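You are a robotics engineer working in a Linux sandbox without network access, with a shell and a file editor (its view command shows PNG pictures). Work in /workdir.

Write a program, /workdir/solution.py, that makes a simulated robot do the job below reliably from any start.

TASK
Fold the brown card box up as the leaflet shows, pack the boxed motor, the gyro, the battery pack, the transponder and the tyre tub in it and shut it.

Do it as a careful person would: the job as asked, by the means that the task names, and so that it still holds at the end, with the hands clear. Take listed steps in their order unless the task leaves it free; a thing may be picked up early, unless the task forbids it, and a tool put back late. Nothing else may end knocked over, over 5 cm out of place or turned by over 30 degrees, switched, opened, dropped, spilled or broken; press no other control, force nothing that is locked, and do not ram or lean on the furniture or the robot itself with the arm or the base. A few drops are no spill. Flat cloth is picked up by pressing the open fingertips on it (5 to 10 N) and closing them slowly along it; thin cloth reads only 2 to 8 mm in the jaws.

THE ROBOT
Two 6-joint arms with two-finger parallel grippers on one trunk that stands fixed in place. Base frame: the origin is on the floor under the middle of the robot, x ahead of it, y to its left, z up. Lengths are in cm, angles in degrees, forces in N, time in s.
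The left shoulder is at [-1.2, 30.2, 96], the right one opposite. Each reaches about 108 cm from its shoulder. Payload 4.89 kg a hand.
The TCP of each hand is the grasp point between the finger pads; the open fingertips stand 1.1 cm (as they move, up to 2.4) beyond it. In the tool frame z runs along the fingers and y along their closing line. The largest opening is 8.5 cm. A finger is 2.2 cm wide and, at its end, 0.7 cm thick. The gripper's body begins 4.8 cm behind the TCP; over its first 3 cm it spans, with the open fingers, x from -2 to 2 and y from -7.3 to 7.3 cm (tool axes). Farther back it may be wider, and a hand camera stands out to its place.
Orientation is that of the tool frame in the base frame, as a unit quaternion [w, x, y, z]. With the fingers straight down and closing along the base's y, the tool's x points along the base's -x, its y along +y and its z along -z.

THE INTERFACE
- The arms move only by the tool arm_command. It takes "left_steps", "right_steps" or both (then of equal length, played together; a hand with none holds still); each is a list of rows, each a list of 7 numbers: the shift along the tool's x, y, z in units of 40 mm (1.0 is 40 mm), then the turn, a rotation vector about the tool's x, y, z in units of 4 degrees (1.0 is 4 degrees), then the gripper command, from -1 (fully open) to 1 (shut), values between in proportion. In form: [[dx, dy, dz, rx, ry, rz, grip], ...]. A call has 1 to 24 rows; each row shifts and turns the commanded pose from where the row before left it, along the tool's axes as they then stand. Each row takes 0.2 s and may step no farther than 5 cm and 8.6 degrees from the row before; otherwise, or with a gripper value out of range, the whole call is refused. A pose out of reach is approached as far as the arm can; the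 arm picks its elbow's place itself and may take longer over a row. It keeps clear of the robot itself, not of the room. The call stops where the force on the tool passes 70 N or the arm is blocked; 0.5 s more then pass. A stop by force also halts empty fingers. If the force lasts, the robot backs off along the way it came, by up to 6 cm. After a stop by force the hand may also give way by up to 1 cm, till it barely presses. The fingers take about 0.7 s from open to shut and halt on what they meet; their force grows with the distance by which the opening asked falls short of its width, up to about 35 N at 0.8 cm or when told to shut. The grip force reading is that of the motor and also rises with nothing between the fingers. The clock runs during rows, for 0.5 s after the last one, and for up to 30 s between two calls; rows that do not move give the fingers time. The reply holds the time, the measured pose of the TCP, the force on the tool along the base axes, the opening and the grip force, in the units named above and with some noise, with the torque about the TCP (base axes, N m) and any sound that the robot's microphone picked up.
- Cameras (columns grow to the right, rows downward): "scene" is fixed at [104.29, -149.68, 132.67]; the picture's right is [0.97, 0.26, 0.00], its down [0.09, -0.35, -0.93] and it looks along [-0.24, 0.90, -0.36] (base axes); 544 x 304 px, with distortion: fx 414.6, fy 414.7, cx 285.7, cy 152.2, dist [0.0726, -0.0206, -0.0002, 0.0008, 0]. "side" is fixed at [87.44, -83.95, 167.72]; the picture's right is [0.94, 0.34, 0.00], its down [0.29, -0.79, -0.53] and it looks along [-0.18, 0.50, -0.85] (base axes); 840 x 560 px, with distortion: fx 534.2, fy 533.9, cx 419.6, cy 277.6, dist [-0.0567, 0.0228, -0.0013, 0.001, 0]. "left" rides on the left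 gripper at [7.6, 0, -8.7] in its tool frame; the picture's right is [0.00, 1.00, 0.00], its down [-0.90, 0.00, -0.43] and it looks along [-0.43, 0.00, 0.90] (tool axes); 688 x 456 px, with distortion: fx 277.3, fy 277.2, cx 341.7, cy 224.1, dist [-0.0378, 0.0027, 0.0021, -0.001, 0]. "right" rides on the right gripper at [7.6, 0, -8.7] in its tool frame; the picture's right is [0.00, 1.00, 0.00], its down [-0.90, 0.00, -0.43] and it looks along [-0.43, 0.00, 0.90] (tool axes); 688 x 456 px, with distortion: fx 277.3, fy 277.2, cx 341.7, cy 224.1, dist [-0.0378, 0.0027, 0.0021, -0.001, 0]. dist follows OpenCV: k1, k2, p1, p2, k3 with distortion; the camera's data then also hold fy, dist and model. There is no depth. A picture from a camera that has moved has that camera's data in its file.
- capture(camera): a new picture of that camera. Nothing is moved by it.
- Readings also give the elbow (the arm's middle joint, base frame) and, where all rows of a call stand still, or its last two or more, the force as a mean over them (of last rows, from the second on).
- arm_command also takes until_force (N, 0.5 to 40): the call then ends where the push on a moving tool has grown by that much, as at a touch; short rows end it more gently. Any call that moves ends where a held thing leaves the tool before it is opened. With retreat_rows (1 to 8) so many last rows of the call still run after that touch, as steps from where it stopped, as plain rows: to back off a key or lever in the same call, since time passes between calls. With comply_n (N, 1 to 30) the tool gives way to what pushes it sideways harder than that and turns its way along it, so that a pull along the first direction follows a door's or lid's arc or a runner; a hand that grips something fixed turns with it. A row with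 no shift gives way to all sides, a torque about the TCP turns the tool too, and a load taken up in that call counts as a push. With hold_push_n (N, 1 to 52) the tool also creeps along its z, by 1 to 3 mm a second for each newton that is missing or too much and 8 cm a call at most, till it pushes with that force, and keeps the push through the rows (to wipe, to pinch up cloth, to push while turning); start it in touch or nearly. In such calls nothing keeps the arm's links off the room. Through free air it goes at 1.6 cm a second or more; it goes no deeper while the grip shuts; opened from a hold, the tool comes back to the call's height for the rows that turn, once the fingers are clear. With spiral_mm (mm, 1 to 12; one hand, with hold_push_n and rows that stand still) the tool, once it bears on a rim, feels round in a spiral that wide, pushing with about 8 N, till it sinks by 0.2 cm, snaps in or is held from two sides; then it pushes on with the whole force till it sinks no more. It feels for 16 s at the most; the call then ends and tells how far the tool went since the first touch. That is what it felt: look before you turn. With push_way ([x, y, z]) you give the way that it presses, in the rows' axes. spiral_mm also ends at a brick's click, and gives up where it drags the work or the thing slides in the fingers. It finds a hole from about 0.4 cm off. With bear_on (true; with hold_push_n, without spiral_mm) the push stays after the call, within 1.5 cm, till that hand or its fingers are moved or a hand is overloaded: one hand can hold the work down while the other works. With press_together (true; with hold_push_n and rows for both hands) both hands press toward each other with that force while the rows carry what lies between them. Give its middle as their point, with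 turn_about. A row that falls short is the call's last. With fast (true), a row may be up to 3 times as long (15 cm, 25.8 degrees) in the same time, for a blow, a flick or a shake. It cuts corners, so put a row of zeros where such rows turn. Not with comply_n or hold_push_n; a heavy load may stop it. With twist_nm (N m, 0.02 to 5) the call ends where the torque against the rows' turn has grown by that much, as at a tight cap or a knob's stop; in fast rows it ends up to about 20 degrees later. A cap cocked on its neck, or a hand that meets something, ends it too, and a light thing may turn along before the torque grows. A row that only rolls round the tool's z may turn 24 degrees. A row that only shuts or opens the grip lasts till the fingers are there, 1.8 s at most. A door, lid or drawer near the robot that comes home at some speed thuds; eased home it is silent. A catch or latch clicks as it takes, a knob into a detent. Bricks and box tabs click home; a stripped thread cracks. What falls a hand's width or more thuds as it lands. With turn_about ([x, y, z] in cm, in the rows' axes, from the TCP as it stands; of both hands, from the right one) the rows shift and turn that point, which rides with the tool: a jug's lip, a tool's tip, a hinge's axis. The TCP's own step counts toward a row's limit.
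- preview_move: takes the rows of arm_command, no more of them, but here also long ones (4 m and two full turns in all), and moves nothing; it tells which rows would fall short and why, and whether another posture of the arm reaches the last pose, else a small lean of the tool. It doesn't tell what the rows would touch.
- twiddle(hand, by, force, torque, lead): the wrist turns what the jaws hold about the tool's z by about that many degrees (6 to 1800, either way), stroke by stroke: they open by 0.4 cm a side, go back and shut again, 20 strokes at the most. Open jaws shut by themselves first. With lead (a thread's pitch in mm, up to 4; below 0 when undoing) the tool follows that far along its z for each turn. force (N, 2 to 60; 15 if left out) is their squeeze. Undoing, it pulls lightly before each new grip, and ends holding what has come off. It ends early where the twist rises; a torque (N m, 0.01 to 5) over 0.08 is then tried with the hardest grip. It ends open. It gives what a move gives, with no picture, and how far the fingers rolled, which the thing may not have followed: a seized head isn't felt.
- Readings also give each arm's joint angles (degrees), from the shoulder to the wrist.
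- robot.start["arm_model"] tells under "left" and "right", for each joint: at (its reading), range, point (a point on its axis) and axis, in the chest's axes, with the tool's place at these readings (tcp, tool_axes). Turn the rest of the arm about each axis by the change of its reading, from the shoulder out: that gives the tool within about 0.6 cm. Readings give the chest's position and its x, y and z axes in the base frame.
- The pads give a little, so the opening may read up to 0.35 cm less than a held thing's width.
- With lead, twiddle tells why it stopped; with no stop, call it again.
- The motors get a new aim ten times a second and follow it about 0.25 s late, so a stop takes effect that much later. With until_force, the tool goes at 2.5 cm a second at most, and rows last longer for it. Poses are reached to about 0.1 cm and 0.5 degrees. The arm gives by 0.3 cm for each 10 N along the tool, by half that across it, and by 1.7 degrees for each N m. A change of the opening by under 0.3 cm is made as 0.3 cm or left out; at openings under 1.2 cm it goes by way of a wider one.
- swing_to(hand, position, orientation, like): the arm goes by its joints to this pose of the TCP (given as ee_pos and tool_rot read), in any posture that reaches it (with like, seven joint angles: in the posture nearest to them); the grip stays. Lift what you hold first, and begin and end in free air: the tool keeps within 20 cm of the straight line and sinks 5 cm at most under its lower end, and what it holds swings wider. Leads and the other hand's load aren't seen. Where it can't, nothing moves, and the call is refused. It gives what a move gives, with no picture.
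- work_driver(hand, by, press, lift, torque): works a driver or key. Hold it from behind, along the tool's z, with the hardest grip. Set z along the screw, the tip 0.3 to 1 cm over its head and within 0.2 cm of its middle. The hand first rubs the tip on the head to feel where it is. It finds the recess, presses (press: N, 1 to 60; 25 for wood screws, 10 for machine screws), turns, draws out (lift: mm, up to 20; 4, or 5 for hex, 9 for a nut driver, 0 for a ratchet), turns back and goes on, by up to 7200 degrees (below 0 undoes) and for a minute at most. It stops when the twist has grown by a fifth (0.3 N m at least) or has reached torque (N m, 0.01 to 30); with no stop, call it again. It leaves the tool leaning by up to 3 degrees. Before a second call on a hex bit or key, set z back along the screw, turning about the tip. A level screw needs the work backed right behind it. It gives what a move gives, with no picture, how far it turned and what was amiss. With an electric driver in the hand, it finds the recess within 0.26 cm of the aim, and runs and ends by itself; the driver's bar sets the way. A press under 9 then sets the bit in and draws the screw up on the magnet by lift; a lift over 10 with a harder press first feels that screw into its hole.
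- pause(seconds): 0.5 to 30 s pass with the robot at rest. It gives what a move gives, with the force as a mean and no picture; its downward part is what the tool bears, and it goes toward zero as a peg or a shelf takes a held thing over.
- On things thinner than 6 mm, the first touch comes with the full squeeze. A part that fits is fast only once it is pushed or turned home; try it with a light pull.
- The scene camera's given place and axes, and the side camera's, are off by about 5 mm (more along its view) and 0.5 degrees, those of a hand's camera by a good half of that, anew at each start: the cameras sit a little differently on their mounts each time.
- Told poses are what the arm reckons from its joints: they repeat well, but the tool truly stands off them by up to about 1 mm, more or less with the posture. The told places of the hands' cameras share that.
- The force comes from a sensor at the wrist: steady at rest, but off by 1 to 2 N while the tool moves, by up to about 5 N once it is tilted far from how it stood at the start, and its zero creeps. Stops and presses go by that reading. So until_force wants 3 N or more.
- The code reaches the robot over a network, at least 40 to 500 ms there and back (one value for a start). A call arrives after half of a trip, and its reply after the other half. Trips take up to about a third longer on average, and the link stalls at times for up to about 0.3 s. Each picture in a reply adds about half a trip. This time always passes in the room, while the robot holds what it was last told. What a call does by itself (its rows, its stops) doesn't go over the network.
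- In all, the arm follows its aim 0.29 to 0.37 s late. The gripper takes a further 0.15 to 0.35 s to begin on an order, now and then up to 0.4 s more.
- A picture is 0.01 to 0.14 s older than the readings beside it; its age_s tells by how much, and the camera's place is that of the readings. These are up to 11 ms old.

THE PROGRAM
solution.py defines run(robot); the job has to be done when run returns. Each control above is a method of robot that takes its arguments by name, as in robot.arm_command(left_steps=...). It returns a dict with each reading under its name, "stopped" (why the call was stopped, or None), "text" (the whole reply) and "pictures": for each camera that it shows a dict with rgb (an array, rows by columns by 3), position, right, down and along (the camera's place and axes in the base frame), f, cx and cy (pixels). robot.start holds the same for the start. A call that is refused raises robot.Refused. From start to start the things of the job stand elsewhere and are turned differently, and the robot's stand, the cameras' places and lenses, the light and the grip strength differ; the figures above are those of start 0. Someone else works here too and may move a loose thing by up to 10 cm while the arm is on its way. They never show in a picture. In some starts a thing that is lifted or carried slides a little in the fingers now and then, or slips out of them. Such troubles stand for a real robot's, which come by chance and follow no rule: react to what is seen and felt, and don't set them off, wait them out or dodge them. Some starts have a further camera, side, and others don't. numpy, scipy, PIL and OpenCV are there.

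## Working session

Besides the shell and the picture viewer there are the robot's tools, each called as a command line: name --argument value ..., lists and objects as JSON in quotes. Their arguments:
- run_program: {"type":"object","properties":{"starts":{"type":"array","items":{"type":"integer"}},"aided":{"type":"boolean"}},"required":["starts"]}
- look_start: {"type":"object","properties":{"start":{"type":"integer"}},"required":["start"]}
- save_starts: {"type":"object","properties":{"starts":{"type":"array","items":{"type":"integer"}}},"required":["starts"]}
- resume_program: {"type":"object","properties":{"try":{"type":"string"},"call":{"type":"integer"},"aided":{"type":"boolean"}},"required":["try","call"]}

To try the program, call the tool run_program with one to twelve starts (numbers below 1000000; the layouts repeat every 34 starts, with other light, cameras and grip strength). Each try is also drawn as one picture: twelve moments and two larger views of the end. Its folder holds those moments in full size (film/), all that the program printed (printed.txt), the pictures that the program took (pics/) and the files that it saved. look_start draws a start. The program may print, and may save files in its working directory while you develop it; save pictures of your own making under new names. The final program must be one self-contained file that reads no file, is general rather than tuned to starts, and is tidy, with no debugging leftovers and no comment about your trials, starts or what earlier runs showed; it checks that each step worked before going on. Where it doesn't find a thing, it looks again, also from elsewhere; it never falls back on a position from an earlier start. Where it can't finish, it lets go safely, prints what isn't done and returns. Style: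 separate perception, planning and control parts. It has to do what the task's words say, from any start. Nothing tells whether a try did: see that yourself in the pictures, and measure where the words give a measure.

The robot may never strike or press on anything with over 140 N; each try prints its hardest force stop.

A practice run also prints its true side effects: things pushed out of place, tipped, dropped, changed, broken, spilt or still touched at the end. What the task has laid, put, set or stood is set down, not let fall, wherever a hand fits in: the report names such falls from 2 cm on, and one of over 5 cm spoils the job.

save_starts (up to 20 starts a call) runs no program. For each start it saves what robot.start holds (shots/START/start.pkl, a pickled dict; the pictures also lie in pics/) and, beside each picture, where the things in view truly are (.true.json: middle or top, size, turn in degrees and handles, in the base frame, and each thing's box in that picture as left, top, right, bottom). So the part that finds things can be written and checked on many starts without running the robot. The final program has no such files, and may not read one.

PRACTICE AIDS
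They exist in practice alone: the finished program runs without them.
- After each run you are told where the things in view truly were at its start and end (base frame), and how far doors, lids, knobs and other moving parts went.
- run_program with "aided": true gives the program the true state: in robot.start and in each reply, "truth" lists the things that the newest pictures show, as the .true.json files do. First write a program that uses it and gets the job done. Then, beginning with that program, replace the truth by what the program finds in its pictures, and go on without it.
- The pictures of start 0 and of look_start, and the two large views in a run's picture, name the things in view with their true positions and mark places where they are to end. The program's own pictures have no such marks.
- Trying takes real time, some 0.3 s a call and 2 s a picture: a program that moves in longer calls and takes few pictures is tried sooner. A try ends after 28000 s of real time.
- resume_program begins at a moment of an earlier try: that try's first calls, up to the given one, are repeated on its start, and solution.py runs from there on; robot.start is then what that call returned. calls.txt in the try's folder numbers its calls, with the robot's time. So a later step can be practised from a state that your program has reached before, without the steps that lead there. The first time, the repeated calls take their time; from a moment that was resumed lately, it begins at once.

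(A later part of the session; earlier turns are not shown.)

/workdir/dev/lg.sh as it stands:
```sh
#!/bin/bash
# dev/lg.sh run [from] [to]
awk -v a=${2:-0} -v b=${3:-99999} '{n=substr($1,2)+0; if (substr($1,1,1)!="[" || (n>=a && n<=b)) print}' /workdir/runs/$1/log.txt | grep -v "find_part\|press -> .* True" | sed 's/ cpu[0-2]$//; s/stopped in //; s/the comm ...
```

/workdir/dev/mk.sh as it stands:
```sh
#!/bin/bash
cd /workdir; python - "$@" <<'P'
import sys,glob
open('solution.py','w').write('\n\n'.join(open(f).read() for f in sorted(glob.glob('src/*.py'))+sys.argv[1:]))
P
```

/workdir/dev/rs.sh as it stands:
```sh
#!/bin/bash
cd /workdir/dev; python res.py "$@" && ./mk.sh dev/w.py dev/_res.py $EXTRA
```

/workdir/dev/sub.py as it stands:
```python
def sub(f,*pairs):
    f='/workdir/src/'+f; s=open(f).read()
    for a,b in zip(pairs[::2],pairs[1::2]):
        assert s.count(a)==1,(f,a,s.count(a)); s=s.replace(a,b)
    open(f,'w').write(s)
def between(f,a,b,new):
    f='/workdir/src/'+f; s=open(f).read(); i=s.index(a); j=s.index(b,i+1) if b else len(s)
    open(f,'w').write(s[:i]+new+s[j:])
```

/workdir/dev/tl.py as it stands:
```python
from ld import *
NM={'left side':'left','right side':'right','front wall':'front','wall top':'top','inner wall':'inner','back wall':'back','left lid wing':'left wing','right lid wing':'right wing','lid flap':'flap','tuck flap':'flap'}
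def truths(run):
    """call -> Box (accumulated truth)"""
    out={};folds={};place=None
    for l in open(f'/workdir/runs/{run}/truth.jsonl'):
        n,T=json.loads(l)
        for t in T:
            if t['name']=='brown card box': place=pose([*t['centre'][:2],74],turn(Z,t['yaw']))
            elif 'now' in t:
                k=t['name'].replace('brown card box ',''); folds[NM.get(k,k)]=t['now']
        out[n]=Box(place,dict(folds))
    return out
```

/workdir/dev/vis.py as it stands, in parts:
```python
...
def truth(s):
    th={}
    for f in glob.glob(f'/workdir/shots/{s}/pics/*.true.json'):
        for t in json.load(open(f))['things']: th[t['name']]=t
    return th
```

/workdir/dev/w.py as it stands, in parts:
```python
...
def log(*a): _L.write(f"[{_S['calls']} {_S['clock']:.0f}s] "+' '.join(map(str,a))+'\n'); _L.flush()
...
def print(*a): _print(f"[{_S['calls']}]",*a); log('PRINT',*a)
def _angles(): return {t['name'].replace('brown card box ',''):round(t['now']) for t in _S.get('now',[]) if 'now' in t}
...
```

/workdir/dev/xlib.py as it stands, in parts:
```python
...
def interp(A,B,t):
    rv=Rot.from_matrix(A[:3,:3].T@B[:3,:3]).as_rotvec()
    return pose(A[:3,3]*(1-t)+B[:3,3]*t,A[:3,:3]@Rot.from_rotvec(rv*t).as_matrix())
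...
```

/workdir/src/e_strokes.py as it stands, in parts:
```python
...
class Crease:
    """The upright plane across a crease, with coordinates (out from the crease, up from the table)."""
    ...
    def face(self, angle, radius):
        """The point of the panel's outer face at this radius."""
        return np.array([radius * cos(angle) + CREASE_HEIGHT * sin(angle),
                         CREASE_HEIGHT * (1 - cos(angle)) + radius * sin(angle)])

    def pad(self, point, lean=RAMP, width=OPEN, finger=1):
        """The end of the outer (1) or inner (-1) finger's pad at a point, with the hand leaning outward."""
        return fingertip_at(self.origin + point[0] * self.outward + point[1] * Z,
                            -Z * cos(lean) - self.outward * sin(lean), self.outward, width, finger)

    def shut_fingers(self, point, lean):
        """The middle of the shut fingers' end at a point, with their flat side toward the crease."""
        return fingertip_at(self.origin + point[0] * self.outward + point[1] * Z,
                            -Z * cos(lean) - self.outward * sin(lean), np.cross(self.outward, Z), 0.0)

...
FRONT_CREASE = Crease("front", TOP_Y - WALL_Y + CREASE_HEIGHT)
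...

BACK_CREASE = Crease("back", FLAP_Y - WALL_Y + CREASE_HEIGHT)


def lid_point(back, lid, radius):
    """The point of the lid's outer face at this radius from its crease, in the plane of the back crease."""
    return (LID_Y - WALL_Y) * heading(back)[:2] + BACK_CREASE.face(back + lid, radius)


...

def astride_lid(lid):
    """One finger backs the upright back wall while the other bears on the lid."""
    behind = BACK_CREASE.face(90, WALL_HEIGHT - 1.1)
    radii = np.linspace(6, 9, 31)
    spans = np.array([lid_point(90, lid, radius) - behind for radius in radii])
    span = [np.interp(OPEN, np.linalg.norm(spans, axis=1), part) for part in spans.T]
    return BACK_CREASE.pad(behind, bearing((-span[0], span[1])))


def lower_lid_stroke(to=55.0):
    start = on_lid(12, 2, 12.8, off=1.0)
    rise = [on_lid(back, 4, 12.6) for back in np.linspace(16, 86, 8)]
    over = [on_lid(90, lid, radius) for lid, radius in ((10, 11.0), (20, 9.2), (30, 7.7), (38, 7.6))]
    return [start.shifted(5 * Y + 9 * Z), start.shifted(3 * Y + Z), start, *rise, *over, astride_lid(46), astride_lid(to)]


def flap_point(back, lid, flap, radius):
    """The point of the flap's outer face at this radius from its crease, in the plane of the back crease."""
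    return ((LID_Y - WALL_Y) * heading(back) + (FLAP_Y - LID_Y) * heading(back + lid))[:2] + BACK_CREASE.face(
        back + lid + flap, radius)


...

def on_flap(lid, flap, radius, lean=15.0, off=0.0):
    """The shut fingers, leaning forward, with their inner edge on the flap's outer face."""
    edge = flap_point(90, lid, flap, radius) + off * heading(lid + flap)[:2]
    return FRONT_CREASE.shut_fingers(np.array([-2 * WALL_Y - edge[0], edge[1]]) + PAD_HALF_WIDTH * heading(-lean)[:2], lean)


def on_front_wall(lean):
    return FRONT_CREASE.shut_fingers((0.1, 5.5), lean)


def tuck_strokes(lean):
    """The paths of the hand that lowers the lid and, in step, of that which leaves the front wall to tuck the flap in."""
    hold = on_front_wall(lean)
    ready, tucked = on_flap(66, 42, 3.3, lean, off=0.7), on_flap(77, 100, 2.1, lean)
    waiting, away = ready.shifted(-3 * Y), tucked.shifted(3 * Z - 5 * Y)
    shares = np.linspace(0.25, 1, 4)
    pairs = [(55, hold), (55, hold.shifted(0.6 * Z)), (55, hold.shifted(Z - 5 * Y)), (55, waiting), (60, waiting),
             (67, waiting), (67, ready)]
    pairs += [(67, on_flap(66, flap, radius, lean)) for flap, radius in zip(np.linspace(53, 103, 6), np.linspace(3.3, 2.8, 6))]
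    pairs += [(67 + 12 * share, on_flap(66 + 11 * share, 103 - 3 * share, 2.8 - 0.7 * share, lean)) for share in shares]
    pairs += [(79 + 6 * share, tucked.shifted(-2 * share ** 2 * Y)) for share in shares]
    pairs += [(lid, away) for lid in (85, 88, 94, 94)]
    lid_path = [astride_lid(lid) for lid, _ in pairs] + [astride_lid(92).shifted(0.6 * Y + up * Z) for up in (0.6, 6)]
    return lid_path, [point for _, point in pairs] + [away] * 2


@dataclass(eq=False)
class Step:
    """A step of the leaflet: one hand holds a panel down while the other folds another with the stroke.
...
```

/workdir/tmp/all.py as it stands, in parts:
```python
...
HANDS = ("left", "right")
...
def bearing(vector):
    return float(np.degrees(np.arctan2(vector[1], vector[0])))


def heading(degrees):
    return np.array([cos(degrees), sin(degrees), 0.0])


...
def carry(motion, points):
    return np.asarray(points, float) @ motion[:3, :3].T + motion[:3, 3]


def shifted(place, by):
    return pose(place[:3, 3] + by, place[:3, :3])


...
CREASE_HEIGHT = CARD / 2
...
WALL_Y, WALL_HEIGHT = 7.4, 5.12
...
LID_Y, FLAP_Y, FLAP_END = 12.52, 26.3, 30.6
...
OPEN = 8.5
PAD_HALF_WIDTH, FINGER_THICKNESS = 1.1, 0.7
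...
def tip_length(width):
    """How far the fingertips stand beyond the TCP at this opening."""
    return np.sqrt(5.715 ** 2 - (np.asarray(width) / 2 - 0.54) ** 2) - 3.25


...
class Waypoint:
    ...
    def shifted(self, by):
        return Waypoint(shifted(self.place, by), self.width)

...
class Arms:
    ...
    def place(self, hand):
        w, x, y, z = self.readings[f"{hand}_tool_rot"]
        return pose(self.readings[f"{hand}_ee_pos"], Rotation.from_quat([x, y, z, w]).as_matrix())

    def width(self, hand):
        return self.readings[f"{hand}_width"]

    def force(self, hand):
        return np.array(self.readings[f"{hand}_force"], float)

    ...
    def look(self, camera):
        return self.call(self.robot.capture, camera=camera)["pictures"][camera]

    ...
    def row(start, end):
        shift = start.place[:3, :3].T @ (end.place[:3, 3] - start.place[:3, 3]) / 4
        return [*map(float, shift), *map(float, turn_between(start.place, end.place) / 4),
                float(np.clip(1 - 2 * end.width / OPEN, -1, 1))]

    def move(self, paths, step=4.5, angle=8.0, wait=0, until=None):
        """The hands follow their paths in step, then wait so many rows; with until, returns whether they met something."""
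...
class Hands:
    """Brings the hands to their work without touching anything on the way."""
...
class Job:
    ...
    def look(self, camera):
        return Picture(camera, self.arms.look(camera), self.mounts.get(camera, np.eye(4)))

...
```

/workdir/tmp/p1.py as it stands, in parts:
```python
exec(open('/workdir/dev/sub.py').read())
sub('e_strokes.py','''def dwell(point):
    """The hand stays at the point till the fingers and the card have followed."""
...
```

View /workdir/tmp/m1.png

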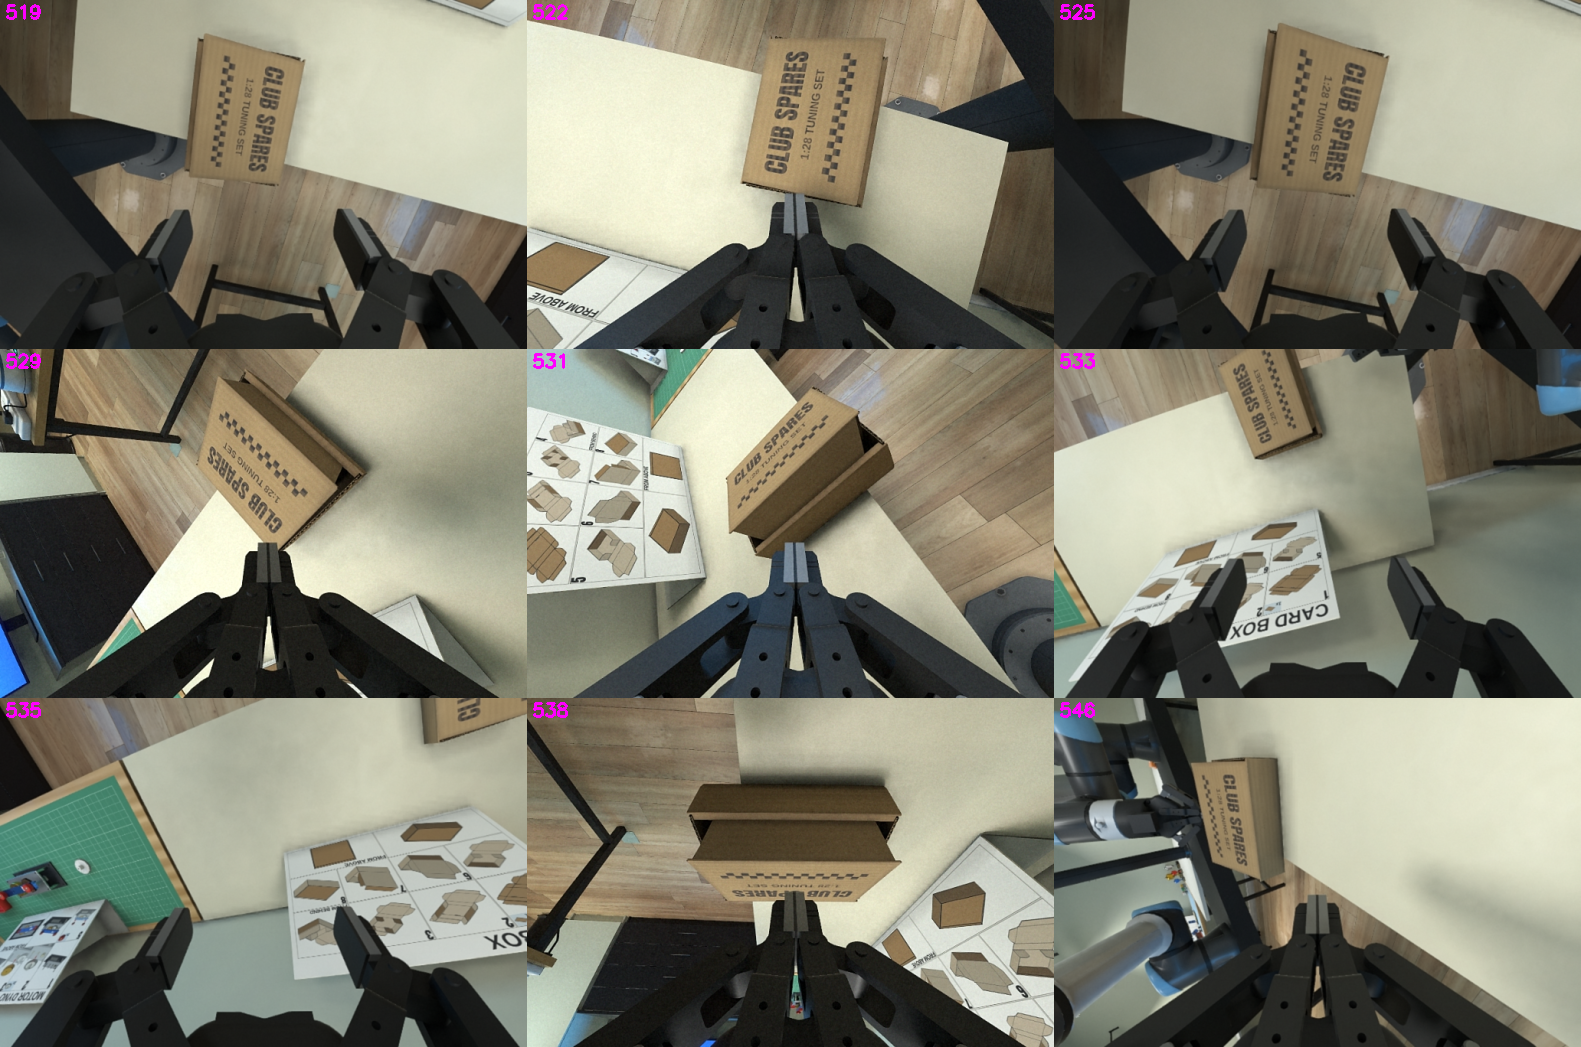

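View /workdir/tmp/m2.png

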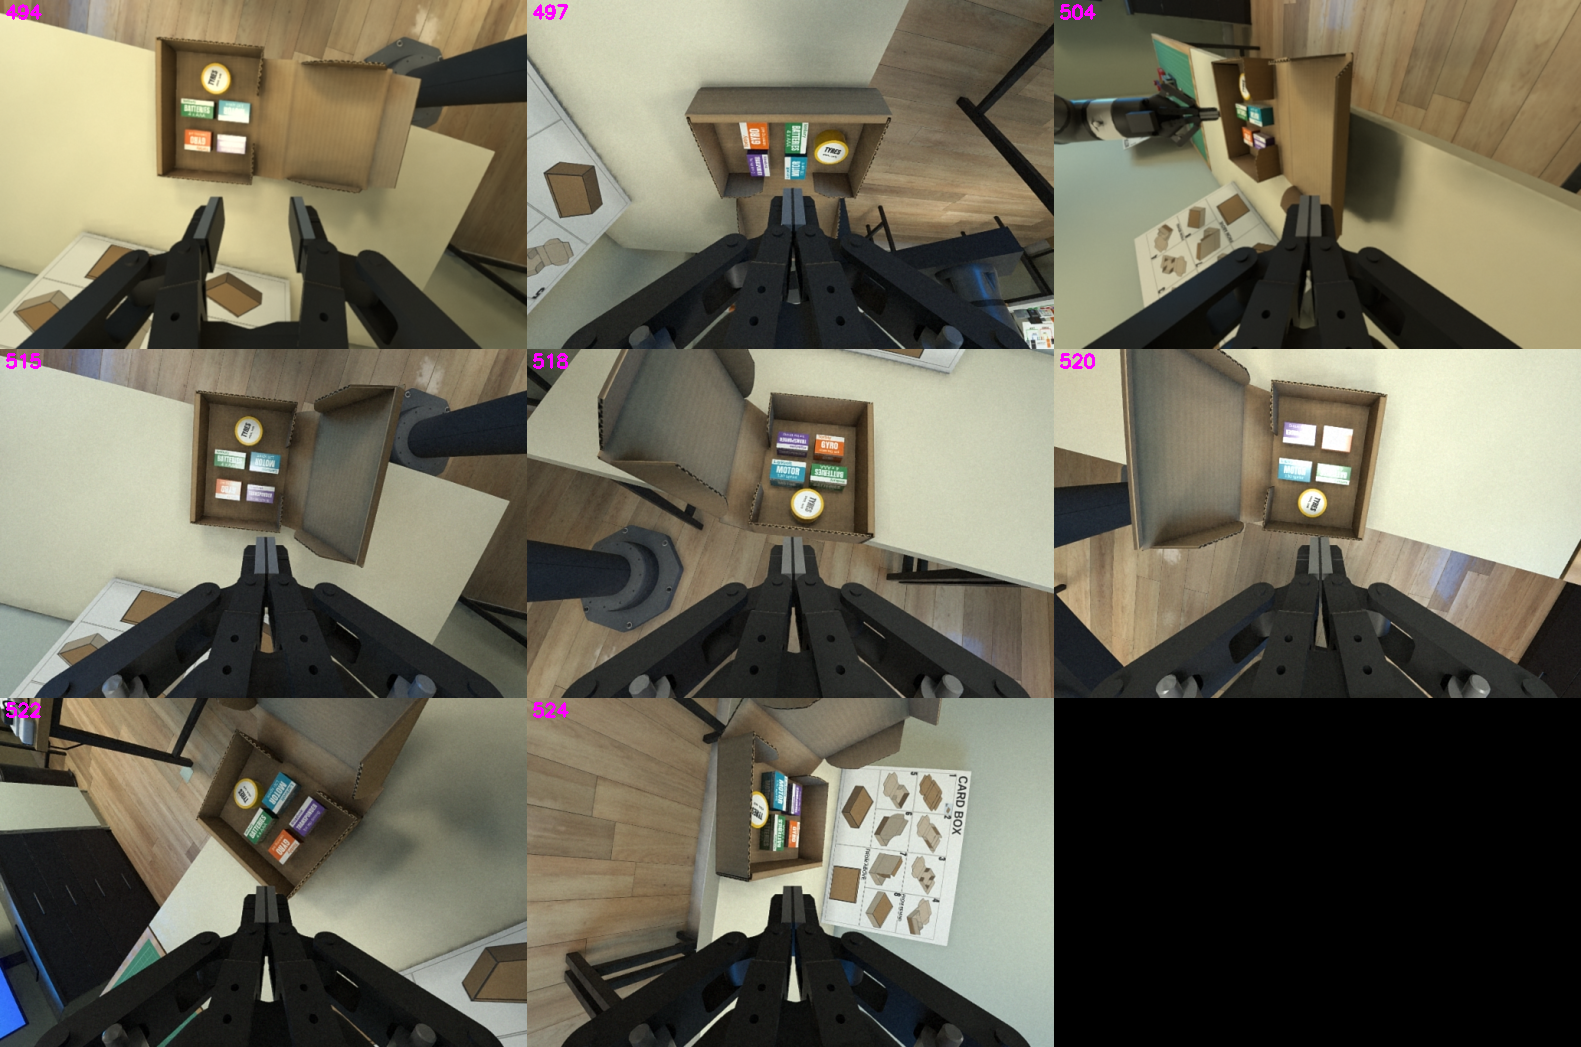

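```bash
cd /workdir; cut -c1-220 runs/038_start0/printed.txt | tail -50; cat dev/e3.py | head -40; cat dev/dbg.py; cat dev/res.py
```

```text
  box [ 63.8 -24.1  74. ] 41.6 {'lid flap': 52, 'wall top': 83, 'lid': 8, 'front wall': 90, 'left back ear': 89, 'left side': 89, 'right side': 89, 'back wall': 37, 'left lid wing': 92}
hold right tip[ 0.04 -7.71  5.29] err[ 0.02 -0.22  1.22] F[-3.2 -0.3 29.6] w0.0
10 left tip[-0.05 11.18 14.69] err[-0.05  0.1   0.08] F[ 0.5  3.1 -0.7] w8.51
     >> [77, 14, 52, 92, 92] shift [0.07 0.07 0.3 ] 0.4 1
16 left tip[-0.04  4.5   7.08] err[-0.03  0.14  0.09] F[-0.2  4.   0.5] w8.51
     >> [90, 53, 52, 92, 92] shift [0.07 0.07 0.2 ] 0.4 0
     >> [90, 53, 52, 92, 92] shift [ 0.07 -0.07  0.1 ] -0.6 0
2 left tip[-0.04  3.93  6.36] err[-0.04  0.05  0.03] F[-0.4  2.   1.1] w8.51
     >> [90, 64, 52, 92, 92] shift [ 0.03 -0.56  0.1 ] -0.6 0
clear 5.421747070979633
4 right tip[-0.06 -8.24  8.1 ] err[-0.06  0.06 -0.03] F[-1.  -1.1  0.5] w0.0
     >> [90, 66, 73, 92, 92] shift [-0.01  0.14  0.1 ] -0.6 0
7 right tip[-0.06 -6.88  7.6 ] err[-0.06 -0.01 -0.09] F[-1.1 -3.4  0.3] w0.0
     >> [90, 66, 99, 92, 92] shift [0.06 0.22 0.1 ] -0.6 0
 left tip[-0.    4.01  6.43] err[-0.    0.13  0.1 ] F[0.6 4.9 1.1] w8.58
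 right tip[-0.05 -7.14  6.7 ] err[-0.06 -0.02 -0.06] F[-1.  -2.7  0.4] w0.0
     >> [90, 71, 98, 92, 92] shift [0.06 0.22 0.1 ] -0.6 0
 right tip[-0.06 -7.28  5.72] err[-0.07  0.   -0.1 ] F[-1.1 -1.   0.2] w0.0
     >> [89, 78, 96, 92, 92] shift [-0.01  0.14  0.1 ] -0.6 0
     >> [87, 86, 92, 92, 92] shift [ 0.09 -0.35  0.1 ] -0.6 0
2 left tip[-0.02  3.4   4.64] err[-0.02  0.09  0.13] F[0.8 1.  2.2] w8.51
     >> [88, 94, 85, 92, 92] shift [ 0.03 -0.42  0.1 ] 0.4 0
4 left tip[-0.09  4.09 10.64] err[-0.09  0.16 -0.01] F[ 0.5  0.3 -0.6] w8.51
     >> [88, 95, 84, 92, 92] shift [ 0.03 -0.42  0.1 ] 0.4 0
     >> [88, 95, 84, 92, 92] shift [ 0.03 -0.42  0.1 ] 0.4 0
def staged(arms,hand,place,rolled,path,marks,names,cams,**kw):
    path=placed(path,place,rolled); i=0
    for j in marks:
        arms.follow(hand,path[i:j],wait=2,**kw); i=j; A={}
        for c in cams:
            arms.look(c); A.update(_angles())
            if all(n in A for n in names): break
        inv=np.linalg.inv(place); P=inv@arms.place(hand); w=arms.width(hand); t=tip_length(w)
        pads=sorted([carry(P,(0,s*w/2,t))[1:] for s in(1,-1)],key=lambda p:p[0]); b=_S['truth'].get('brown card box')
        log(j,[A.get(n) for n in names],'pads',*pads,'lean %.0f'%np.degrees(np.arctan2(P[1,2],-P[2,2])),'err',(P-inv@path[j-1].place)[1:3,3],'F',(inv[:3,:3]@arms.force(hand)).round(0),'w',w,'g',arms.readings[hand+'_grasp_force'],'box',carry(inv,b['centre'])[:2] if b else '')
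FW=['front wall','wall top','inner wall']
np.set_printoptions(precision=2, suppress=True, linewidth=200)
TRUTH={}
def note(arms):
    for t in arms.readings.get('truth') or []: TRUTH[t['name']]=t
def angles(arms):
    return {t['name'].replace('brown card box ',''):round(t['now']) for t in arms.readings.get('truth') or [] if 'now' in t}
def snap(arms,cam='side',tag=''):
    arms.look(cam); note(arms); b=TRUTH['brown card box']
    print('  >>',tag,angles(arms),b['centre'],b['yaw'],b['tilt'])
def st(arms,box,h,tag=''):
    M=np.linalg.inv(box.place)@arms.place(h); E=box.place[:3,:3].T@(arms.place(h)[:3,3]-arms.aim[h].place[:3,3])
    print(f"{tag} {h} tip{M[:3,3]+M[:3,2]*tip_length(min(8.5,arms.width(h)))} err{E} F{(box.place[:3,:3].T@arms.force(h)).round(1)} w{arms.width(h)}")
def room45(d=0,lu=70):
    T=pose(heading(45)*(14.5+d)+74*Z,turn(Z,-45))
    return Room(T,T@pose([lu,35.7,0]))
FLOOR=[(x,y) for x in(-5,0,5) for y in(-3.5,0,3.5)]
LID=[(x,y) for x in(-4,0,4) for y in(16,19,22)]
def placer(box,rolled):
    return lambda path:[(p.rolled() if rolled else p).moved(box.place) for p in path]
def blocks_of(box,states): return sum((box.folded(f).blocks(without=('floor','lid','back')) for f in states),[])
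def edge_fold(hands,box,cr,name,to,spots,press=9.0,stroke2=None,states=None,watch=(),marks=(),wide=.8,z0=-.04,lift_to=52.):
    arms=hands.arms
    top=cr.pad((cr.length+wide,FREE_HEIGHT)); low=cr.pad((cr.length+wide,0.7))
    push=stroke2 or cr.push_over(to or 50)
    path=[top,low,*cr.lift(),*push,push[-1].shifted(6*Z)]
    hand,_,rolled=hands.prepare(box,[path],spots,blocks_of(box,states or [{name:a} for a in(0,90,to)]),box.blocks())
    st(arms,box,other(hand),name+' hold'); P=placer(box,rolled); out=box.place[:3,:3]@cr.outward
    arms.follow(hand,P([low]),step=2.5,wait=2); f0=arms.settle(hand)
    arms.follow(hand,P([cr.pad((cr.length+0.5,z0))]),step=.3,wait=3); fz=(arms.force(hand)-f0)[2]
    arms.follow(hand,P([cr.pad((cr.length-0.1,z0+max(0,fz-2)/30))]),step=.15,wait=3)
    ok=arms.press(hand,-out,press,f0,most=1.0); st(arms,box,hand,f'edge {ok} fz{fz:.1f}')
    f=np.dot(arms.force(hand)-f0,out)
    e=np.dot(arms.aim[hand].place[:3,3]-P([cr.pad((cr.length,0))])[0].place[:3,3],out)+f/24; print('edge off',round(e,2))
    S=lambda path:[p.shifted(e*out) for p in P(path)]
    lift=S(cr.lift(0.5,lift_to)); lift[1]=S([cr.pad(cr.face(6,cr.length-press/24))])[0]
    arms.follow(hand,lift[1:9],step=.3,wait=2); st(arms,box,hand,'lift')
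    arms.follow(hand,lift[9:],step=1); push=S(push)
    sn(arms,box,*watch,cam=hand)
    if not to: arms.follow(hand,[lift[-1].shifted(2*out),lift[-1].shifted(3*out+8*Z)],step=2); return
    n=len(push)-6
    staged(arms,box,hand,push,(*marks,n),watch,step=.6)
    arms.follow(hand,push[n:]+[push[-1].shifted(6*Z)],step=1.2)
    sn(arms,box,*watch,cam=hand)
    return hand
def true_box(arms,folds={},cam='side'):
    arms.look(cam); note(arms); b=TRUTH['brown card box']; c=np.array(b['centre'],float); c[2]=74; yaw=b['yaw']; ds=[]
    for t in arms.readings['truth']:
        loc={'back wall':(0,7.4),'left side':(-9.65,0),'right side':(9.65,0),'front wall':(0,-7.4)}.get(t['name'][15:])
        if loc: ds.append(np.clip(wrapped(bearing(np.array(t['pivot'])-c)-bearing(loc)-yaw),-.5,.5))
    if ds: yaw+=np.mean(ds)
    print('  box',c,round(yaw,1),{k:v for k,v in angles(arms).items() if abs(v)>1})
    return Box(pose(c,turn(Z,yaw)),dict(folds))
def drag(hands,box,goal,force,step,at=(0,2),hand='right'):
    arms=hands.arms
    p=fingertip_at(np.array([*at,CARD]),-Z,X,OPEN)
    opts=[sweep_of(hands.room,hand,[q.moved(box.place).shifted(8*Z),q.moved(box.place),q.moved(goal)]) for q in(p,p.rolled())]
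    w=max((o for o in opts if o),key=lambda o:o.room); a,b,c=w.path
    hands.travel(hand,a,box.blocks())
    arms.follow(hand,[b.shifted(.6*Z)],step=2.5,wait=2); f0=arms.settle(hand)
    arms.follow(hand,[b.shifted(-.2*Z)],step=.3,wait=3); arms.press(hand,-Z,force,f0); st(arms,box,hand,'drag')
    c=c.shifted((arms.aim[hand].place[2,3]-c.place[2,3])*Z)
    arms.follow(hand,[c],step=step,wait=2); st(arms,box,hand,'drag')
    arms.follow(hand,[c.shifted(8*Z)],step=2.5)
def sn(arms,box,*names,cam='side'):
    arms.look(cam); note(arms); a=angles(arms)
    for c in ('side','scene','left','right'):
        if c!=cam and any(n not in a for n in names[:2]): arms.look(c); note(arms); a.update(angles(arms))
    b=TRUTH['brown card box']
    print('     >>',[a.get(n) for n in names],'shift',carry(np.linalg.inv(box.place),b['centre']),round(b['yaw']-bearing(box.place[:3,0]),1),b['tilt'])
def ear_fold(hands,box,side,end,marks=()):
    arms=hands.arms; n=f'{side} {end} ear'; path=ear_stroke(side,end)
    hand,_,rolled=hands.prepare(box,[path],FLOOR,blocks_of(box,[{side:88,n:a} for a in(0,90,130,163)]),box.blocks())
    path=placer(box,rolled)(path)
    arms.follow(hand,path[1:2],step=2.5); i=2
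    for j in (*marks,19):
        arms.follow(hand,path[i:j],step=.5,angle=3,wait=3); i=j; st(arms,box,hand,f'{n} {j}'); sn(arms,box,side+' side',n,cam=hand)
    arms.follow(hand,path[19:],step=1.5,angle=6); sn(arms,box,side+' side',n,cam=hand)
def resume_hold(hands,hand):
    arms=hands.arms; arms.aim[hand].width=0.; hands.hold=(hand,arms.aim[hand]); arms.aim[hand]=arms.aim[hand].shifted(-1.5*Z)
FW=['front wall','wall top','inner wall','left side','right side','left front ear','right front ear']
def staged(arms,box,hand,path,marks,watch,cam='side',**kw):
    i=0
    for j in marks:
        arms.follow(hand,path[i:j],wait=3,**kw); i=j; st(arms,box,hand,j)
        sn(arms,box,*watch,cam=cam)
def spy(robot):
    orig=robot.arm_command
    def f(**k):
        r=orig(**k)
        for l in r['text'].split('\n'):
            if not re.match(r'(left|right)[_ ](ee_pos|tool_rot|mean|force|torque|width|grasp|joint|elbow)|chest|clock|hardest|stops so',l) and len(l)>3: print('TXT',l[:130])
        return r
    robot.arm_command=f
LW=['back wall','lid','lid flap','left lid wing','right lid wing']
BUILT={'left':90,'right':90,'front':90,'top':90,'inner':90,**{f'{s} {e} ear':90 for s in SIDES for e in ENDS}}
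"""dev/res.py run call nsteps_done [dx dy dyaw] [stop_after_n] -> dev/_res.py"""
from tl import *
import re
run,call,done=sys.argv[1],int(sys.argv[2]),int(sys.argv[3]); err=eval(sys.argv[4]) if len(sys.argv)>4 else (0,0,0); stop=int(sys.argv[5]) if len(sys.argv)>5 else 99
st=int(run.split('start')[1]); room=trueroom(st); state={}
chain=[run]
while os.path.exists(f'/workdir/runs/{chain[0]}/parent'): chain.insert(0,open(f'/workdir/runs/{chain[0]}/parent').read().split()[0])
mo={}
for k,r in enumerate(chain):
    off=int(open(f'/workdir/runs/{r}/parent').read().split()[1]) if k else 0
    lim=int(open(f'/workdir/runs/{chain[k+1]}/parent').read().split()[1]) if k+1<len(chain) else call
    for l in open(f'/workdir/runs/{r}/truth.jsonl'):
        n,T=json.loads(l)
        if n<=lim:
            for t in T: state[t['name']]=t
    for c,t,q in re.findall(r"'(left|right)': \(array\(\[(.*?)\]\), array\(\[(.*?)\]\)",open(f'/workdir/runs/{r}/log.txt').read()): mo[c]=mount(eval(t),eval(q)).tolist()
P=lambda n:pose([*state[n]['centre'][:2],74],turn(Z,state[n]['yaw']))
box=moved_on_table(P('brown card box'),-np.array(err,float))
parts={p.name:P(p.name).tolist() for p in PARTS}
open('/workdir/dev/_res.py','w').write(f'''
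_S['calls']={call}
find_room=lambda p:Room(np.array({room.table.tolist()}),np.array({room.leaflet.tolist()}))
_ji2=Job.__init__
def _ji3(s,robot):
    robot.start.setdefault('pictures',{{}}); _ji2(s,robot); s.mounts={{c:np.array(M) for c,M in {mo}.items()}}
    folds={{}}
    for step in s.steps[:{done}]: folds.update(step.result)
    s.box=Box(np.array({box.tolist()}),folds); s.steps=s.steps[{done}:]
    for p in PARTS:
        M=np.array({parts}[p.name]); R=np.linalg.inv(s.box.place)@M
        if abs(R[0,3])<9 and abs(R[1,3])<7: s.box.load[p]=shifted(R,CARD*Z)
        else: s.loose[p]=M
Job.__init__=_ji3
Job.settle_in=lambda s:None
_fold=Job.fold
def _fold2(s):
    if len(FOLDING)+2-len(s.steps)>={stop}: raise SystemExit
    _fold(s)
Job.fold=_fold2
_run2=run
def run(robot):
    open('parent','w').write('{run} {call}')
    try: _run2(robot)
    except SystemExit: pass
''')
```

```bash
cd /workdir; W=250 dev/lg.sh 060_start25 470 520; python - <<'E'
import json
for l in open('/workdir/runs/060_start25/truth.jsonl'):
    n,T=json.loads(l)
    if n==538:
        for t in T: print(t)
E
cat runs/060_start25/printed.txt | tail -5; ls runs/060_start25/pics | head -5
```

```text
[470 1256s] grip -> left 5.4 got 5.38
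[472 1258s] check_place -> left boxerr [0.05 0.22] 0.3
[477 1272s] carry_out -> tyre tub err [0.14 0.06] 67
[477 1272s] take_up ======== raise the lid
[480 1280s] check_place -> left boxerr [0.05 0.22] 0.3
[487 1294s] check_place -> right boxerr [-0.01  0.3 ] 0.3
[489 1298s] take_up -> right rolled False hold [ 0.   -8.53  7.71] lean 25
[496 1317s] fold_state -> {back: 14} n1 truth {wall top: 84, inner wall: 95, front wall: 90, left front ear: 90, right front ear: 90, left side: 90, right side: 90, right back ear: 92, left back ear: 92}
[496 1317s] fold_state -> {back: 14} n1 truth {wall top: 84, inner wall: 95, front wall: 90, left front ear: 90, right front ear: 90, left side: 90, right side: 90, right back ear: 92, left back ear: 92}
[496 1317s] check_fold -> boxerr [0.02 0.24] 0.4
[496 1317s] take_up ======== shut the box
[498 1319s] check_place -> left boxerr [0.02 0.24] 0.4
[505 1332s] check_place -> right boxerr [0.02 0.24] 0.4
[507 1336s] take_up -> right rolled False hold [ 0.   -8.53  7.71] lean 25
[514 1373s] FORCE {left: ([ 2., -1.,  0.]), right: ([-8., -1., 46.])}
[519 1387s] fold_state -> {back: 89, lid: 70, flap: 55} n1 truth {lid: 77, right lid wing: 96, lid flap: 90, right back ear: 89, right side: 90, back wall: 86, wall top: 95, left lid wing: 96, right front ear: 90}
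[519 1387s] fold_state -> {back: 89, lid: 70, flap: 55} n1 truth {lid: 77, right lid wing: 96, lid flap: 90, right back ear: 89, right side: 90, back wall: 86, wall top: 95, left lid wing: 96, right front ear: 90}
{'name': 'brown card box', 'centre': [50.6, -20.5, 74.2], 'size': [19.3, 14.8, 0.3], 'yaw': -131.0, 'tilt': 0, 'foot_top_z': [74.0, 74.3]}
{'name': 'boxed motor', 'centre': [45.7, -21.9, 75.5], 'size': [4.8, 3.0, 2.4], 'yaw': -41.0, 'tilt': 0, 'foot_top_z': [74.3, 76.7]}
{'name': 'brown card box inside', 'top': [50.7, -20.7, 74.3], 'size': [16.6, 11.1], 'yaw': -131.0}
{'name': 'gyro', 'centre': [49.1, -18.1, 75.3], 'size': [4.2, 3.2, 2.0], 'yaw': -41.0, 'tilt': 0, 'foot_top_z': [74.3, 76.3]}
{'name': 'battery pack', 'centre': [50.1, -25.7, 75.5], 'size': [5.0, 2.6, 2.5], 'yaw': -41.0, 'tilt': 0, 'foot_top_z': [74.3, 76.8]}
{'name': 'transponder', 'centre': [53.6, -22.2, 75.3], 'size': [4.6, 2.8, 2.0], 'yaw': -41.0, 'tilt': 0, 'foot_top_z': [74.3, 76.3]}
{'name': 'tyre tub', 'centre': [54.3, -16.5, 75.5], 'size': [4.4, 4.4, 2.3], 'yaw': -153.0, 'tilt': 0, 'foot_top_z': [74.3, 76.6]}
{'name': 'brown card box lid flap', 'centre': [46.0, -16.6, 81.2], 'handles': [[45.7, -16.3, 79.9]], 'moves': 'turns', 'axis': [-0.66, -0.76, 0.0], 'pivot': [46.5, -17.0, 83.3], 'now': 90.3, 'shut_open': [90.0, 0.0]}
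{'name': 'brown card box wall top', 'centre': [45.2, -15.9, 79.2], 'moves': 'turns', 'axis': [0.66, 0.76, 0.0], 'pivot': [44.9, -15.7, 79.3], 'now': 95.2, 'shut_open': [90.0, 0.0]}
{'name': 'brown card box lid', 'centre': [51.4, -21.3, 81.3], 'moves': 'turns', 'axis': [-0.66, -0.76, 0.0], 'pivot': [56.4, -25.6, 79.2], 'now': 77.2, 'shut_open': [90.0, 0.0]}
{'name': 'brown card box front wall', 'centre': [44.9, -15.7, 76.7], 'moves': 'turns', 'axis': [0.66, 0.76, 0.0], 'pivot': [45.0, -15.7, 74.2], 'now': 89.4, 'shut_open': [90.0, 0.0]}
{'name': 'brown card box inner wall', 'centre': [45.5, -16.1, 76.7], 'handles': [[45.5, -16.2, 75.0]], 'moves': 'turns', 'axis': [0.66, 0.76, 0.0], 'pivot': [45.4, -16.1, 79.2], 'now': 84.1, 'shut_open': [90.0, 0.0]}
{'name': 'brown card box right front ear', 'centre': [40.8, -21.0, 76.7], 'handles': [[42.3, -19.3, 76.3]], 'moves': 'turns', 'axis': [0.0, 0.0, -1.0], 'pivot': [38.9, -23.2, 76.8], 'now': 89.6, 'shut_open': [90.0, 0.0]}
{'name': 'brown card box left front ear', 'centre': [49.6, -10.8, 76.7], 'handles': [[48.1, -12.5, 75.7]], 'moves': 'turns', 'axis': [0.0, 0.0, 1.0], 'pivot': [51.5, -8.6, 76.8], 'now': 89.6, 'shut_open': [90.0, 0.0]}
{'name': 'brown card box right lid wing', 'centre': [44.9, -27.5, 79.5], 'handles': [[43.8, -26.4, 78.4]], 'moves': 'turns', 'axis': [0.72, -0.63, -0.29], 'pivot': [45.4, -28.2, 81.3], 'now': 95.6, 'shut_open': [90.0, 0.0]}
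{'name': 'brown card box left lid wing', 'centre': [56.7, -13.9, 79.5], 'handles': [[55.4, -13.0, 78.4]], 'moves': 'turns', 'axis': [-0.72, 0.63, 0.29], 'pivot': [57.5, -14.3, 81.3], 'now': 96.2, 'shut_open': [90.0, 0.0]}
[572] Mishap: the back stands at 44 degrees.
[588] Mishap: cannot find the box.
[638] Mishap: the box is not in sight.
[654] Mishap: cannot find the box.
[654] Stopped: no success in 5 tries. Not done: shut the box.
000_left.json
000_left.png
000_right.json
000_right.png
000_scene.json
```

```bash
cd /workdir/dev; cat > e10.py <<'E'
LW=['back wall','lid','lid flap','left lid wing','right lid wing','wall top','inner wall']
def peek(arms,names=LW):
    A={}
    for c in ('left','right','scene'):
        arms.look(c); A.update(_angles())
        if all(n in A for n in names[:3]): break
    return [A.get(n) for n in names]
def state(arms,tag):
    box=_S['job'].box; inv=np.linalg.inv(box.place); A=peek(arms); b=_S['truth'].get('brown card box'); out=[]
    for h in HANDS:
        P=inv@arms.place(h); w=min(8.5,arms.width(h))
        out.append(f"{h[0]} tip{carry(P,(0,0,tip_length(w)))[1:]} F{(inv[:3,:3]@arms.force(h)).round(1)}")
    log(tag,A,*out,'box',carry(inv,b['centre'])[:2],b['tilt'])
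def _wt(s,paths,marks=(3,6,10,13,15,17,19,21,22,23,24,25,26,27)):
    s.hold=None; i=0; state(s.arms,'start')
    for j in marks:
        s.arms.move({h:p[i:j] for h,p in paths.items()},step=.35,angle=2,wait=2); i=j; state(s.arms,j)
    s.arms.robot.pause(seconds=20); state(s.arms,'pause')
    raise SystemExit
Hands.work_together=_wt
E
EXTRA=dev/e10.py ./rs.sh 060_start25 496 12 "(0,0,0)"
```

```text
(no output)
```

resume_program --try "060_start25" --call 496 --aided true

```text
start 25: the program ran to its end; ended at 1420 s after 46 calls; force stops 0; side effects: none; picture: runs/061_start25/film.png
truly, at the start (base frame, cm): brown card box middle [64.8, -24.8, 74.1], turned -133.0 degrees; boxed motor middle [99.1, -62.2, 75.2], turned -9.0 degrees; brown card box inside top [64.9, -24.9, 74.3], turned -133.0 degrees; gyro middle [102.4, -39.7, 75.0], turned 26.0 degrees; battery pack middle [96.6, -52.3, 75.2], turned -86.0 degrees; transponder middle [59.4, -0.8, 75.0], turned 39.0 degrees; tyre tub middle [41.3, 3.4, 75.1], turned -153.0 degrees; brown card box left front ear middle [65.7, -9.1, 74.1], turned to -0.0 degrees (shut 90.0, open 0.0); brown card box right back ear middle [63.8, -40.5, 74.1], turned to 0.0 degrees (shut 90.0, open 0.0); card box leaflet middle [86.1, -10.5, 88.5], turned -44.0 degrees; brown card box right lid wing middle [71.8, -46.4, 74.1], turned to 0.0 degrees (shut 90.0, open 0.0); brown card box right side middle [56.5, -33.8, 74.1], turned to -0.0 degrees (shut 90.0, open 0.0); brown card box inner wall middle [53.2, -14.2, 74.1], turned to -0.0 degrees (shut 90.0, open 0.0); brown card box left side middle [73.0, -15.8, 74.1], turned to 0.0 degrees (shut 90.0, open 0.0); brown card box wall top middle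 [55.3, -16.1, 74.1], turned to -0.0 degrees (shut 90.0, open 0.0); brown card box front wall middle [57.4, -18.1, 74.1], turned to -0.0 degrees (shut 90.0, open 0.0)
truly, at the end (base frame, cm): brown card box middle [50.8, -20.6, 74.2], turned -130.0 degrees; boxed motor middle [45.9, -22.0, 75.5], turned -41.0 degrees; brown card box inside top [50.9, -20.7, 74.3], turned -130.0 degrees; gyro middle [49.3, -18.1, 75.3], turned -40.0 degrees; battery pack middle [50.4, -25.8, 75.5], turned -41.0 degrees; transponder middle [53.9, -22.3, 75.3], turned -40.0 degrees; tyre tub middle [54.5, -16.5, 75.5], turned -153.0 degrees; brown card box lid middle [51.7, -21.4, 81.3], turned to 77.2 degrees (shut 90.0, open 0.0); brown card box lid flap middle [46.2, -16.7, 81.2], turned to 90.3 degrees (shut 90.0, open 0.0); brown card box wall top middle [45.4, -16.0, 79.2], turned to 95.2 degrees (shut 90.0, open 0.0); brown card box back wall middle [56.6, -25.5, 76.7], turned to 85.9 degrees (shut 90.0, open 0.0); brown card box right lid wing middle [45.1, -27.7, 79.5], turned to 94.9 degrees (shut 90.0, open 0.0); brown card box left lid wing middle [56.9, -13.9, 79.5], turned to 95.6 degrees (shut 90.0, open 0.0); brown card box front wall middle [45.1, -15.8, 76.7], turned to 89.4 degrees (shut 90.0, open 0.0); brown card box right back ear middle [51.8, -30.4, 76.7], turned to 89.4 degrees (shut 90.0, open 0.0); brown card box inner wall middle [45.7, -16.2, 76.7], turned to 84.3 degrees (shut 90.0, open 0.0)
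truly, parts that move: brown card box left front ear turns from 90 (shut) to 0 (open) degrees: -0 at the start, -35.4 to 164.4 on the way, 90 at the end; brown card box right back ear turns from 90 (shut) to 0 (open) degrees: 0 at the start, -44.1 to 164.7 on the way, 89.4 at the end; brown card box right lid wing turns from 90 (shut) to 0 (open) degrees: 0 at the start, -0.4 to 166.9 on the way, 94.9 at the end; brown card box right side turns from 90 (shut) to 0 (open) degrees: -0 at the start, -0 to 148.4 on the way, 89.8 at the end; brown card box inner wall turns from 90 (shut) to 0 (open) degrees: -0 at the start, -0.8 to 109.5 on the way, 84.3 at the end; brown card box left side turns from 90 (shut) to 0 (open) degrees: 0 at the start, 0 to 146.5 on the way, 90.1 at the end; brown card box wall top turns from 90 (shut) to 0 (open) degrees: -0 at the start, -0 to 145.1 on the way, 95.2 at the end; brown card box front wall turns from 90 (shut) to 0 (open) degrees: -0 at the start, -0.1 to 90.5 on the way, 89.4 at the end
```

```bash
cd /workdir; W=250 dev/lg.sh 061_start25
```

```text
[496 0s] plan_place -> 1 steps (30.6,6.2,-86)
[496 0s] take_up ======== shut the box
[498 1321s] check_place -> left boxerr [0. 0.] 0.0
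[504 1333s] check_place -> right boxerr [0. 0.] 0.0
[506 1337s] take_up -> right rolled False hold [ 0.   -8.53  7.71] lean 25
[510 1350s] start [91, 53, 56, None, None, 84, 95] l tip[-7.36  5.13] F[-0.8 -2.3 27.3] r tip[4.42 7.05] F[1.  2.6 1.1] box [-0.07  0.08] 0
[512 1355s] 3 [90, 54, 56, None, 96, 84, 95] l tip[-12.5    6.54] F[-0.5  1.   0. ] r tip[4.43 7.  ] F[1.3 1.1 1.6] box [-0.07  0.08] 0
[514 1360s] 6 [90, 64, 56, 97, 96, 84, None] l tip[-12.71  10.22] F[-0.1  1.6  0.4] r tip[3.94 6.37] F[0.1 1.  1.4] box [-0.09 -0.21] 0
[516 1365s] 10 [90, 65, 74, None, 96, 84, 95] l tip[-8.51  8.25] F[0.2 0.1 1.3] r tip[3.93 6.35] F[0.4 1.1 1. ] box [-0.02 -0.28] 0
[518 1368s] 13 [85, 70, 95, None, 96, 84, 95] l tip[-7.02  7.77] F[-0.6 -1.6  0. ] r tip[3.97 6.42] F[1.3 2.5 2.9] box [-0.09 -0.21] 0
[520 1370s] 15 [86, 75, 93, None, None, 84, 95] l tip[-7.24  6.79] F[-0.3 -1.6  0.9] r tip[3.8  6.06] F[-0.  2.  3.] box [-0.01 -0.14] 0
[522 1372s] 17 [86, 77, 91, None, None, 91, 88] l tip[-7.46  5.98] F[-0.4 -0.8  2.4] r tip[3.7  6.06] F[ 2.6  3.6 13.6] box [-0.01 -0.14] 0
[524 1374s] 19 [86, 77, 91, None, None, 94, 85] l tip[-7.94  5.87] F[0.  1.6 0.8] r tip[3.68 6.15] F[ 4.4  4.7 22.5] box [-0.09 -0.21] 0
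[526 1377s] 21 [86, 77, 91, None, None, 95, 84] l tip[-9.44  5.85] F[-0.3  1.9  0.5] r tip[3.63 6.27] F[ 4.3  1.5 30.9] box [-0.09 -0.21] 0
[528 1381s] 22 [86, 77, 90, 96, 96, 95, None] l tip[-12.46   8.89] F[-0.2  1.   0.3] r tip[3.62 6.27] F[ 3.6  1.4 31.3] box [-0.15 -0.13] 0
[530 1383s] 23 [86, 77, 90, 96, 96, 95, None] l tip[-12.48   8.91] F[-0.6  1.2  0. ] r tip[3.39 6.4 ] F[ 4.8 -2.3 39.7] box [-0.15 -0.13] 0
[531 1386s] FORCE {left: ([ 1., -0.,  0.]), right: ([-12.,   0.,  55.])}
[532 1386s] 24 [86, 77, 90, 96, 95, 95, None] l tip[-12.38   8.85] F[-0.3  1.1  0.5] r tip[3.03 6.48] F[ 7.6 -9.5 55.1] box [-0.15 -0.13] 0
[533 1387s] FORCE {left: ([ 1., -0.,  1.]), right: ([-11.,   1.,  55.])}
[534 1387s] 25 [86, 77, 90, 96, 95, 95, None] l tip[-12.38   8.85] F[-0.3  1.2  0.6] r tip[3.04 6.47] F[ 6.9 -9.1 54.7] box [-0.15 -0.13] 0
[536 1389s] 26 [86, 77, 90, 96, 95, 95, None] l tip[-12.36   8.91] F[-0.4  1.5  0.5] r tip[3.93 6.69] F[ 2.2 -3.6 37.1] box [-0.15 -0.13] 0
[538 1395s] 27 [86, 77, 90, 96, 95, 95, 84] l tip[-12.36   8.87] F[-0.1  1.5  0.5] r tip[ 3.96 10.65] F[1.2 0.3 0. ] box [-0.15 -0.13] 0
[539 1395s] pause [86, 77, 90, 96, 95, 95, 84] l tip[-12.36   8.87] F[-0.1  1.5  0.5] r tip[ 3.96 10.65] F[1.2 0.3 0. ] box [-0.15 -0.13] 0
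```

```bash
cd /workdir/dev; cat sub.py; python - <<'E'
exec(open('/workdir/dev/sub.py').read())
between('e_strokes.py','def astride_lid','def lower_lid_stroke','''def astride_lid(back, slope):
    """One finger backs the back wall while the other bears on the lid; slope is how far the lid has turned in all."""
    behind = BACK_CREASE.face(back, WALL_HEIGHT - 1.1)
    spans = np.array([lid_point(back, slope - back, radius) - behind for radius in np.linspace(6, 9, 31)])
    span = [np.interp(OPEN, np.linalg.norm(spans, axis=1), part) for part in spans.T]
    return BACK_CREASE.pad(behind, bearing((-span[0], span[1])))


''')
sub('e_strokes.py','def lower_lid_stroke(to=55.0):','def lower_lid_stroke():','astride_lid(46), astride_lid(to)]','astride_lid(90, 136), astride_lid(90, 145)]')
between('e_strokes.py','def on_flap','def on_front_wall','''def on_flap(slope, flap, radius, lean, off=0.0):
    """The shut fingers, leaning forward, with their inner edge on the flap's outer face."""
    edge = flap_point(TUCKING_BACK, slope - TUCKING_BACK, flap, radius) + off * heading(slope + flap - 90)[:2]
    return FRONT_CREASE.shut_fingers(np.array([-2 * WALL_Y - edge[0], edge[1]]) + PAD_HALF_WIDTH * heading(-lean)[:2], lean)


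''')
between('e_strokes.py','def tuck_strokes','@dataclass(eq=False)','''def tuck_strokes(lean):
    """The paths of the hand that lowers the lid and, in step, of that which leaves the front wall to tuck the flap in."""
    hold, back = on_front_wall(lean), TUCKING_BACK
    ready, tucked = on_flap(156, 42, 3.3, lean, off=1.3), on_flap(167, 101, 2.1, lean)
    waiting, away = ready.shifted(-2.5 * Y), tucked.shifted(3 * Z - 5 * Y)
    shares = np.linspace(0.25, 1, 4)
    rows = [(90, 145, hold), (90, 145, hold.shifted(0.6 * Z)), (90, 145, hold.shifted(Z - 5 * Y)), (90, 145, waiting),
            (88, 150, waiting), (back, 157, waiting), (back, 157, ready)]
    rows += [(back, 157, on_flap(156, flap, radius, lean))
             for flap, radius in zip(np.linspace(53, 104, 6), np.linspace(3.3, 2.8, 6))]
    rows += [(back, 157 + 12 * share, on_flap(156 + 11 * share, 104 - 3 * share, 2.8 - 0.7 * share, lean)) for share in shares]
    rows += [(back + 3 * share, 169 + 6 * share, tucked.shifted(-2.5 * share ** 2 * Y)) for share in shares]
    rows += [(87, 175, away), (89, 178, away), (90, 184, away), (90, 184, away)]
    leave = [astride_lid(90, 182).shifted(0.6 * Y + up * Z) for up in (0.6, 6)]
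    return [astride_lid(*row[:2]) for row in rows] + leave, [row[2] for row in rows] + [away] * 2


''')
sub('e_strokes.py','''BACK_CREASE = Crease("back", FLAP_Y - WALL_Y + CREASE_HEIGHT)
''','''BACK_CREASE = Crease("back", FLAP_Y - WALL_Y + CREASE_HEIGHT)
TUCKING_BACK = 84.0
''')
E
EXTRA=dev/e10.py ./rs.sh 060_start25 496 12 "(0,0,0)"
```

```text
def sub(f,*pairs):
    f='/workdir/src/'+f; s=open(f).read()
    for a,b in zip(pairs[::2],pairs[1::2]):
        assert s.count(a)==1,(f,a,s.count(a)); s=s.replace(a,b)
    open(f,'w').write(s)
def between(f,a,b,new):
    f='/workdir/src/'+f; s=open(f).read(); i=s.index(a); j=s.index(b,i+1) if b else len(s)
    open(f,'w').write(s[:i]+new+s[j:])
```

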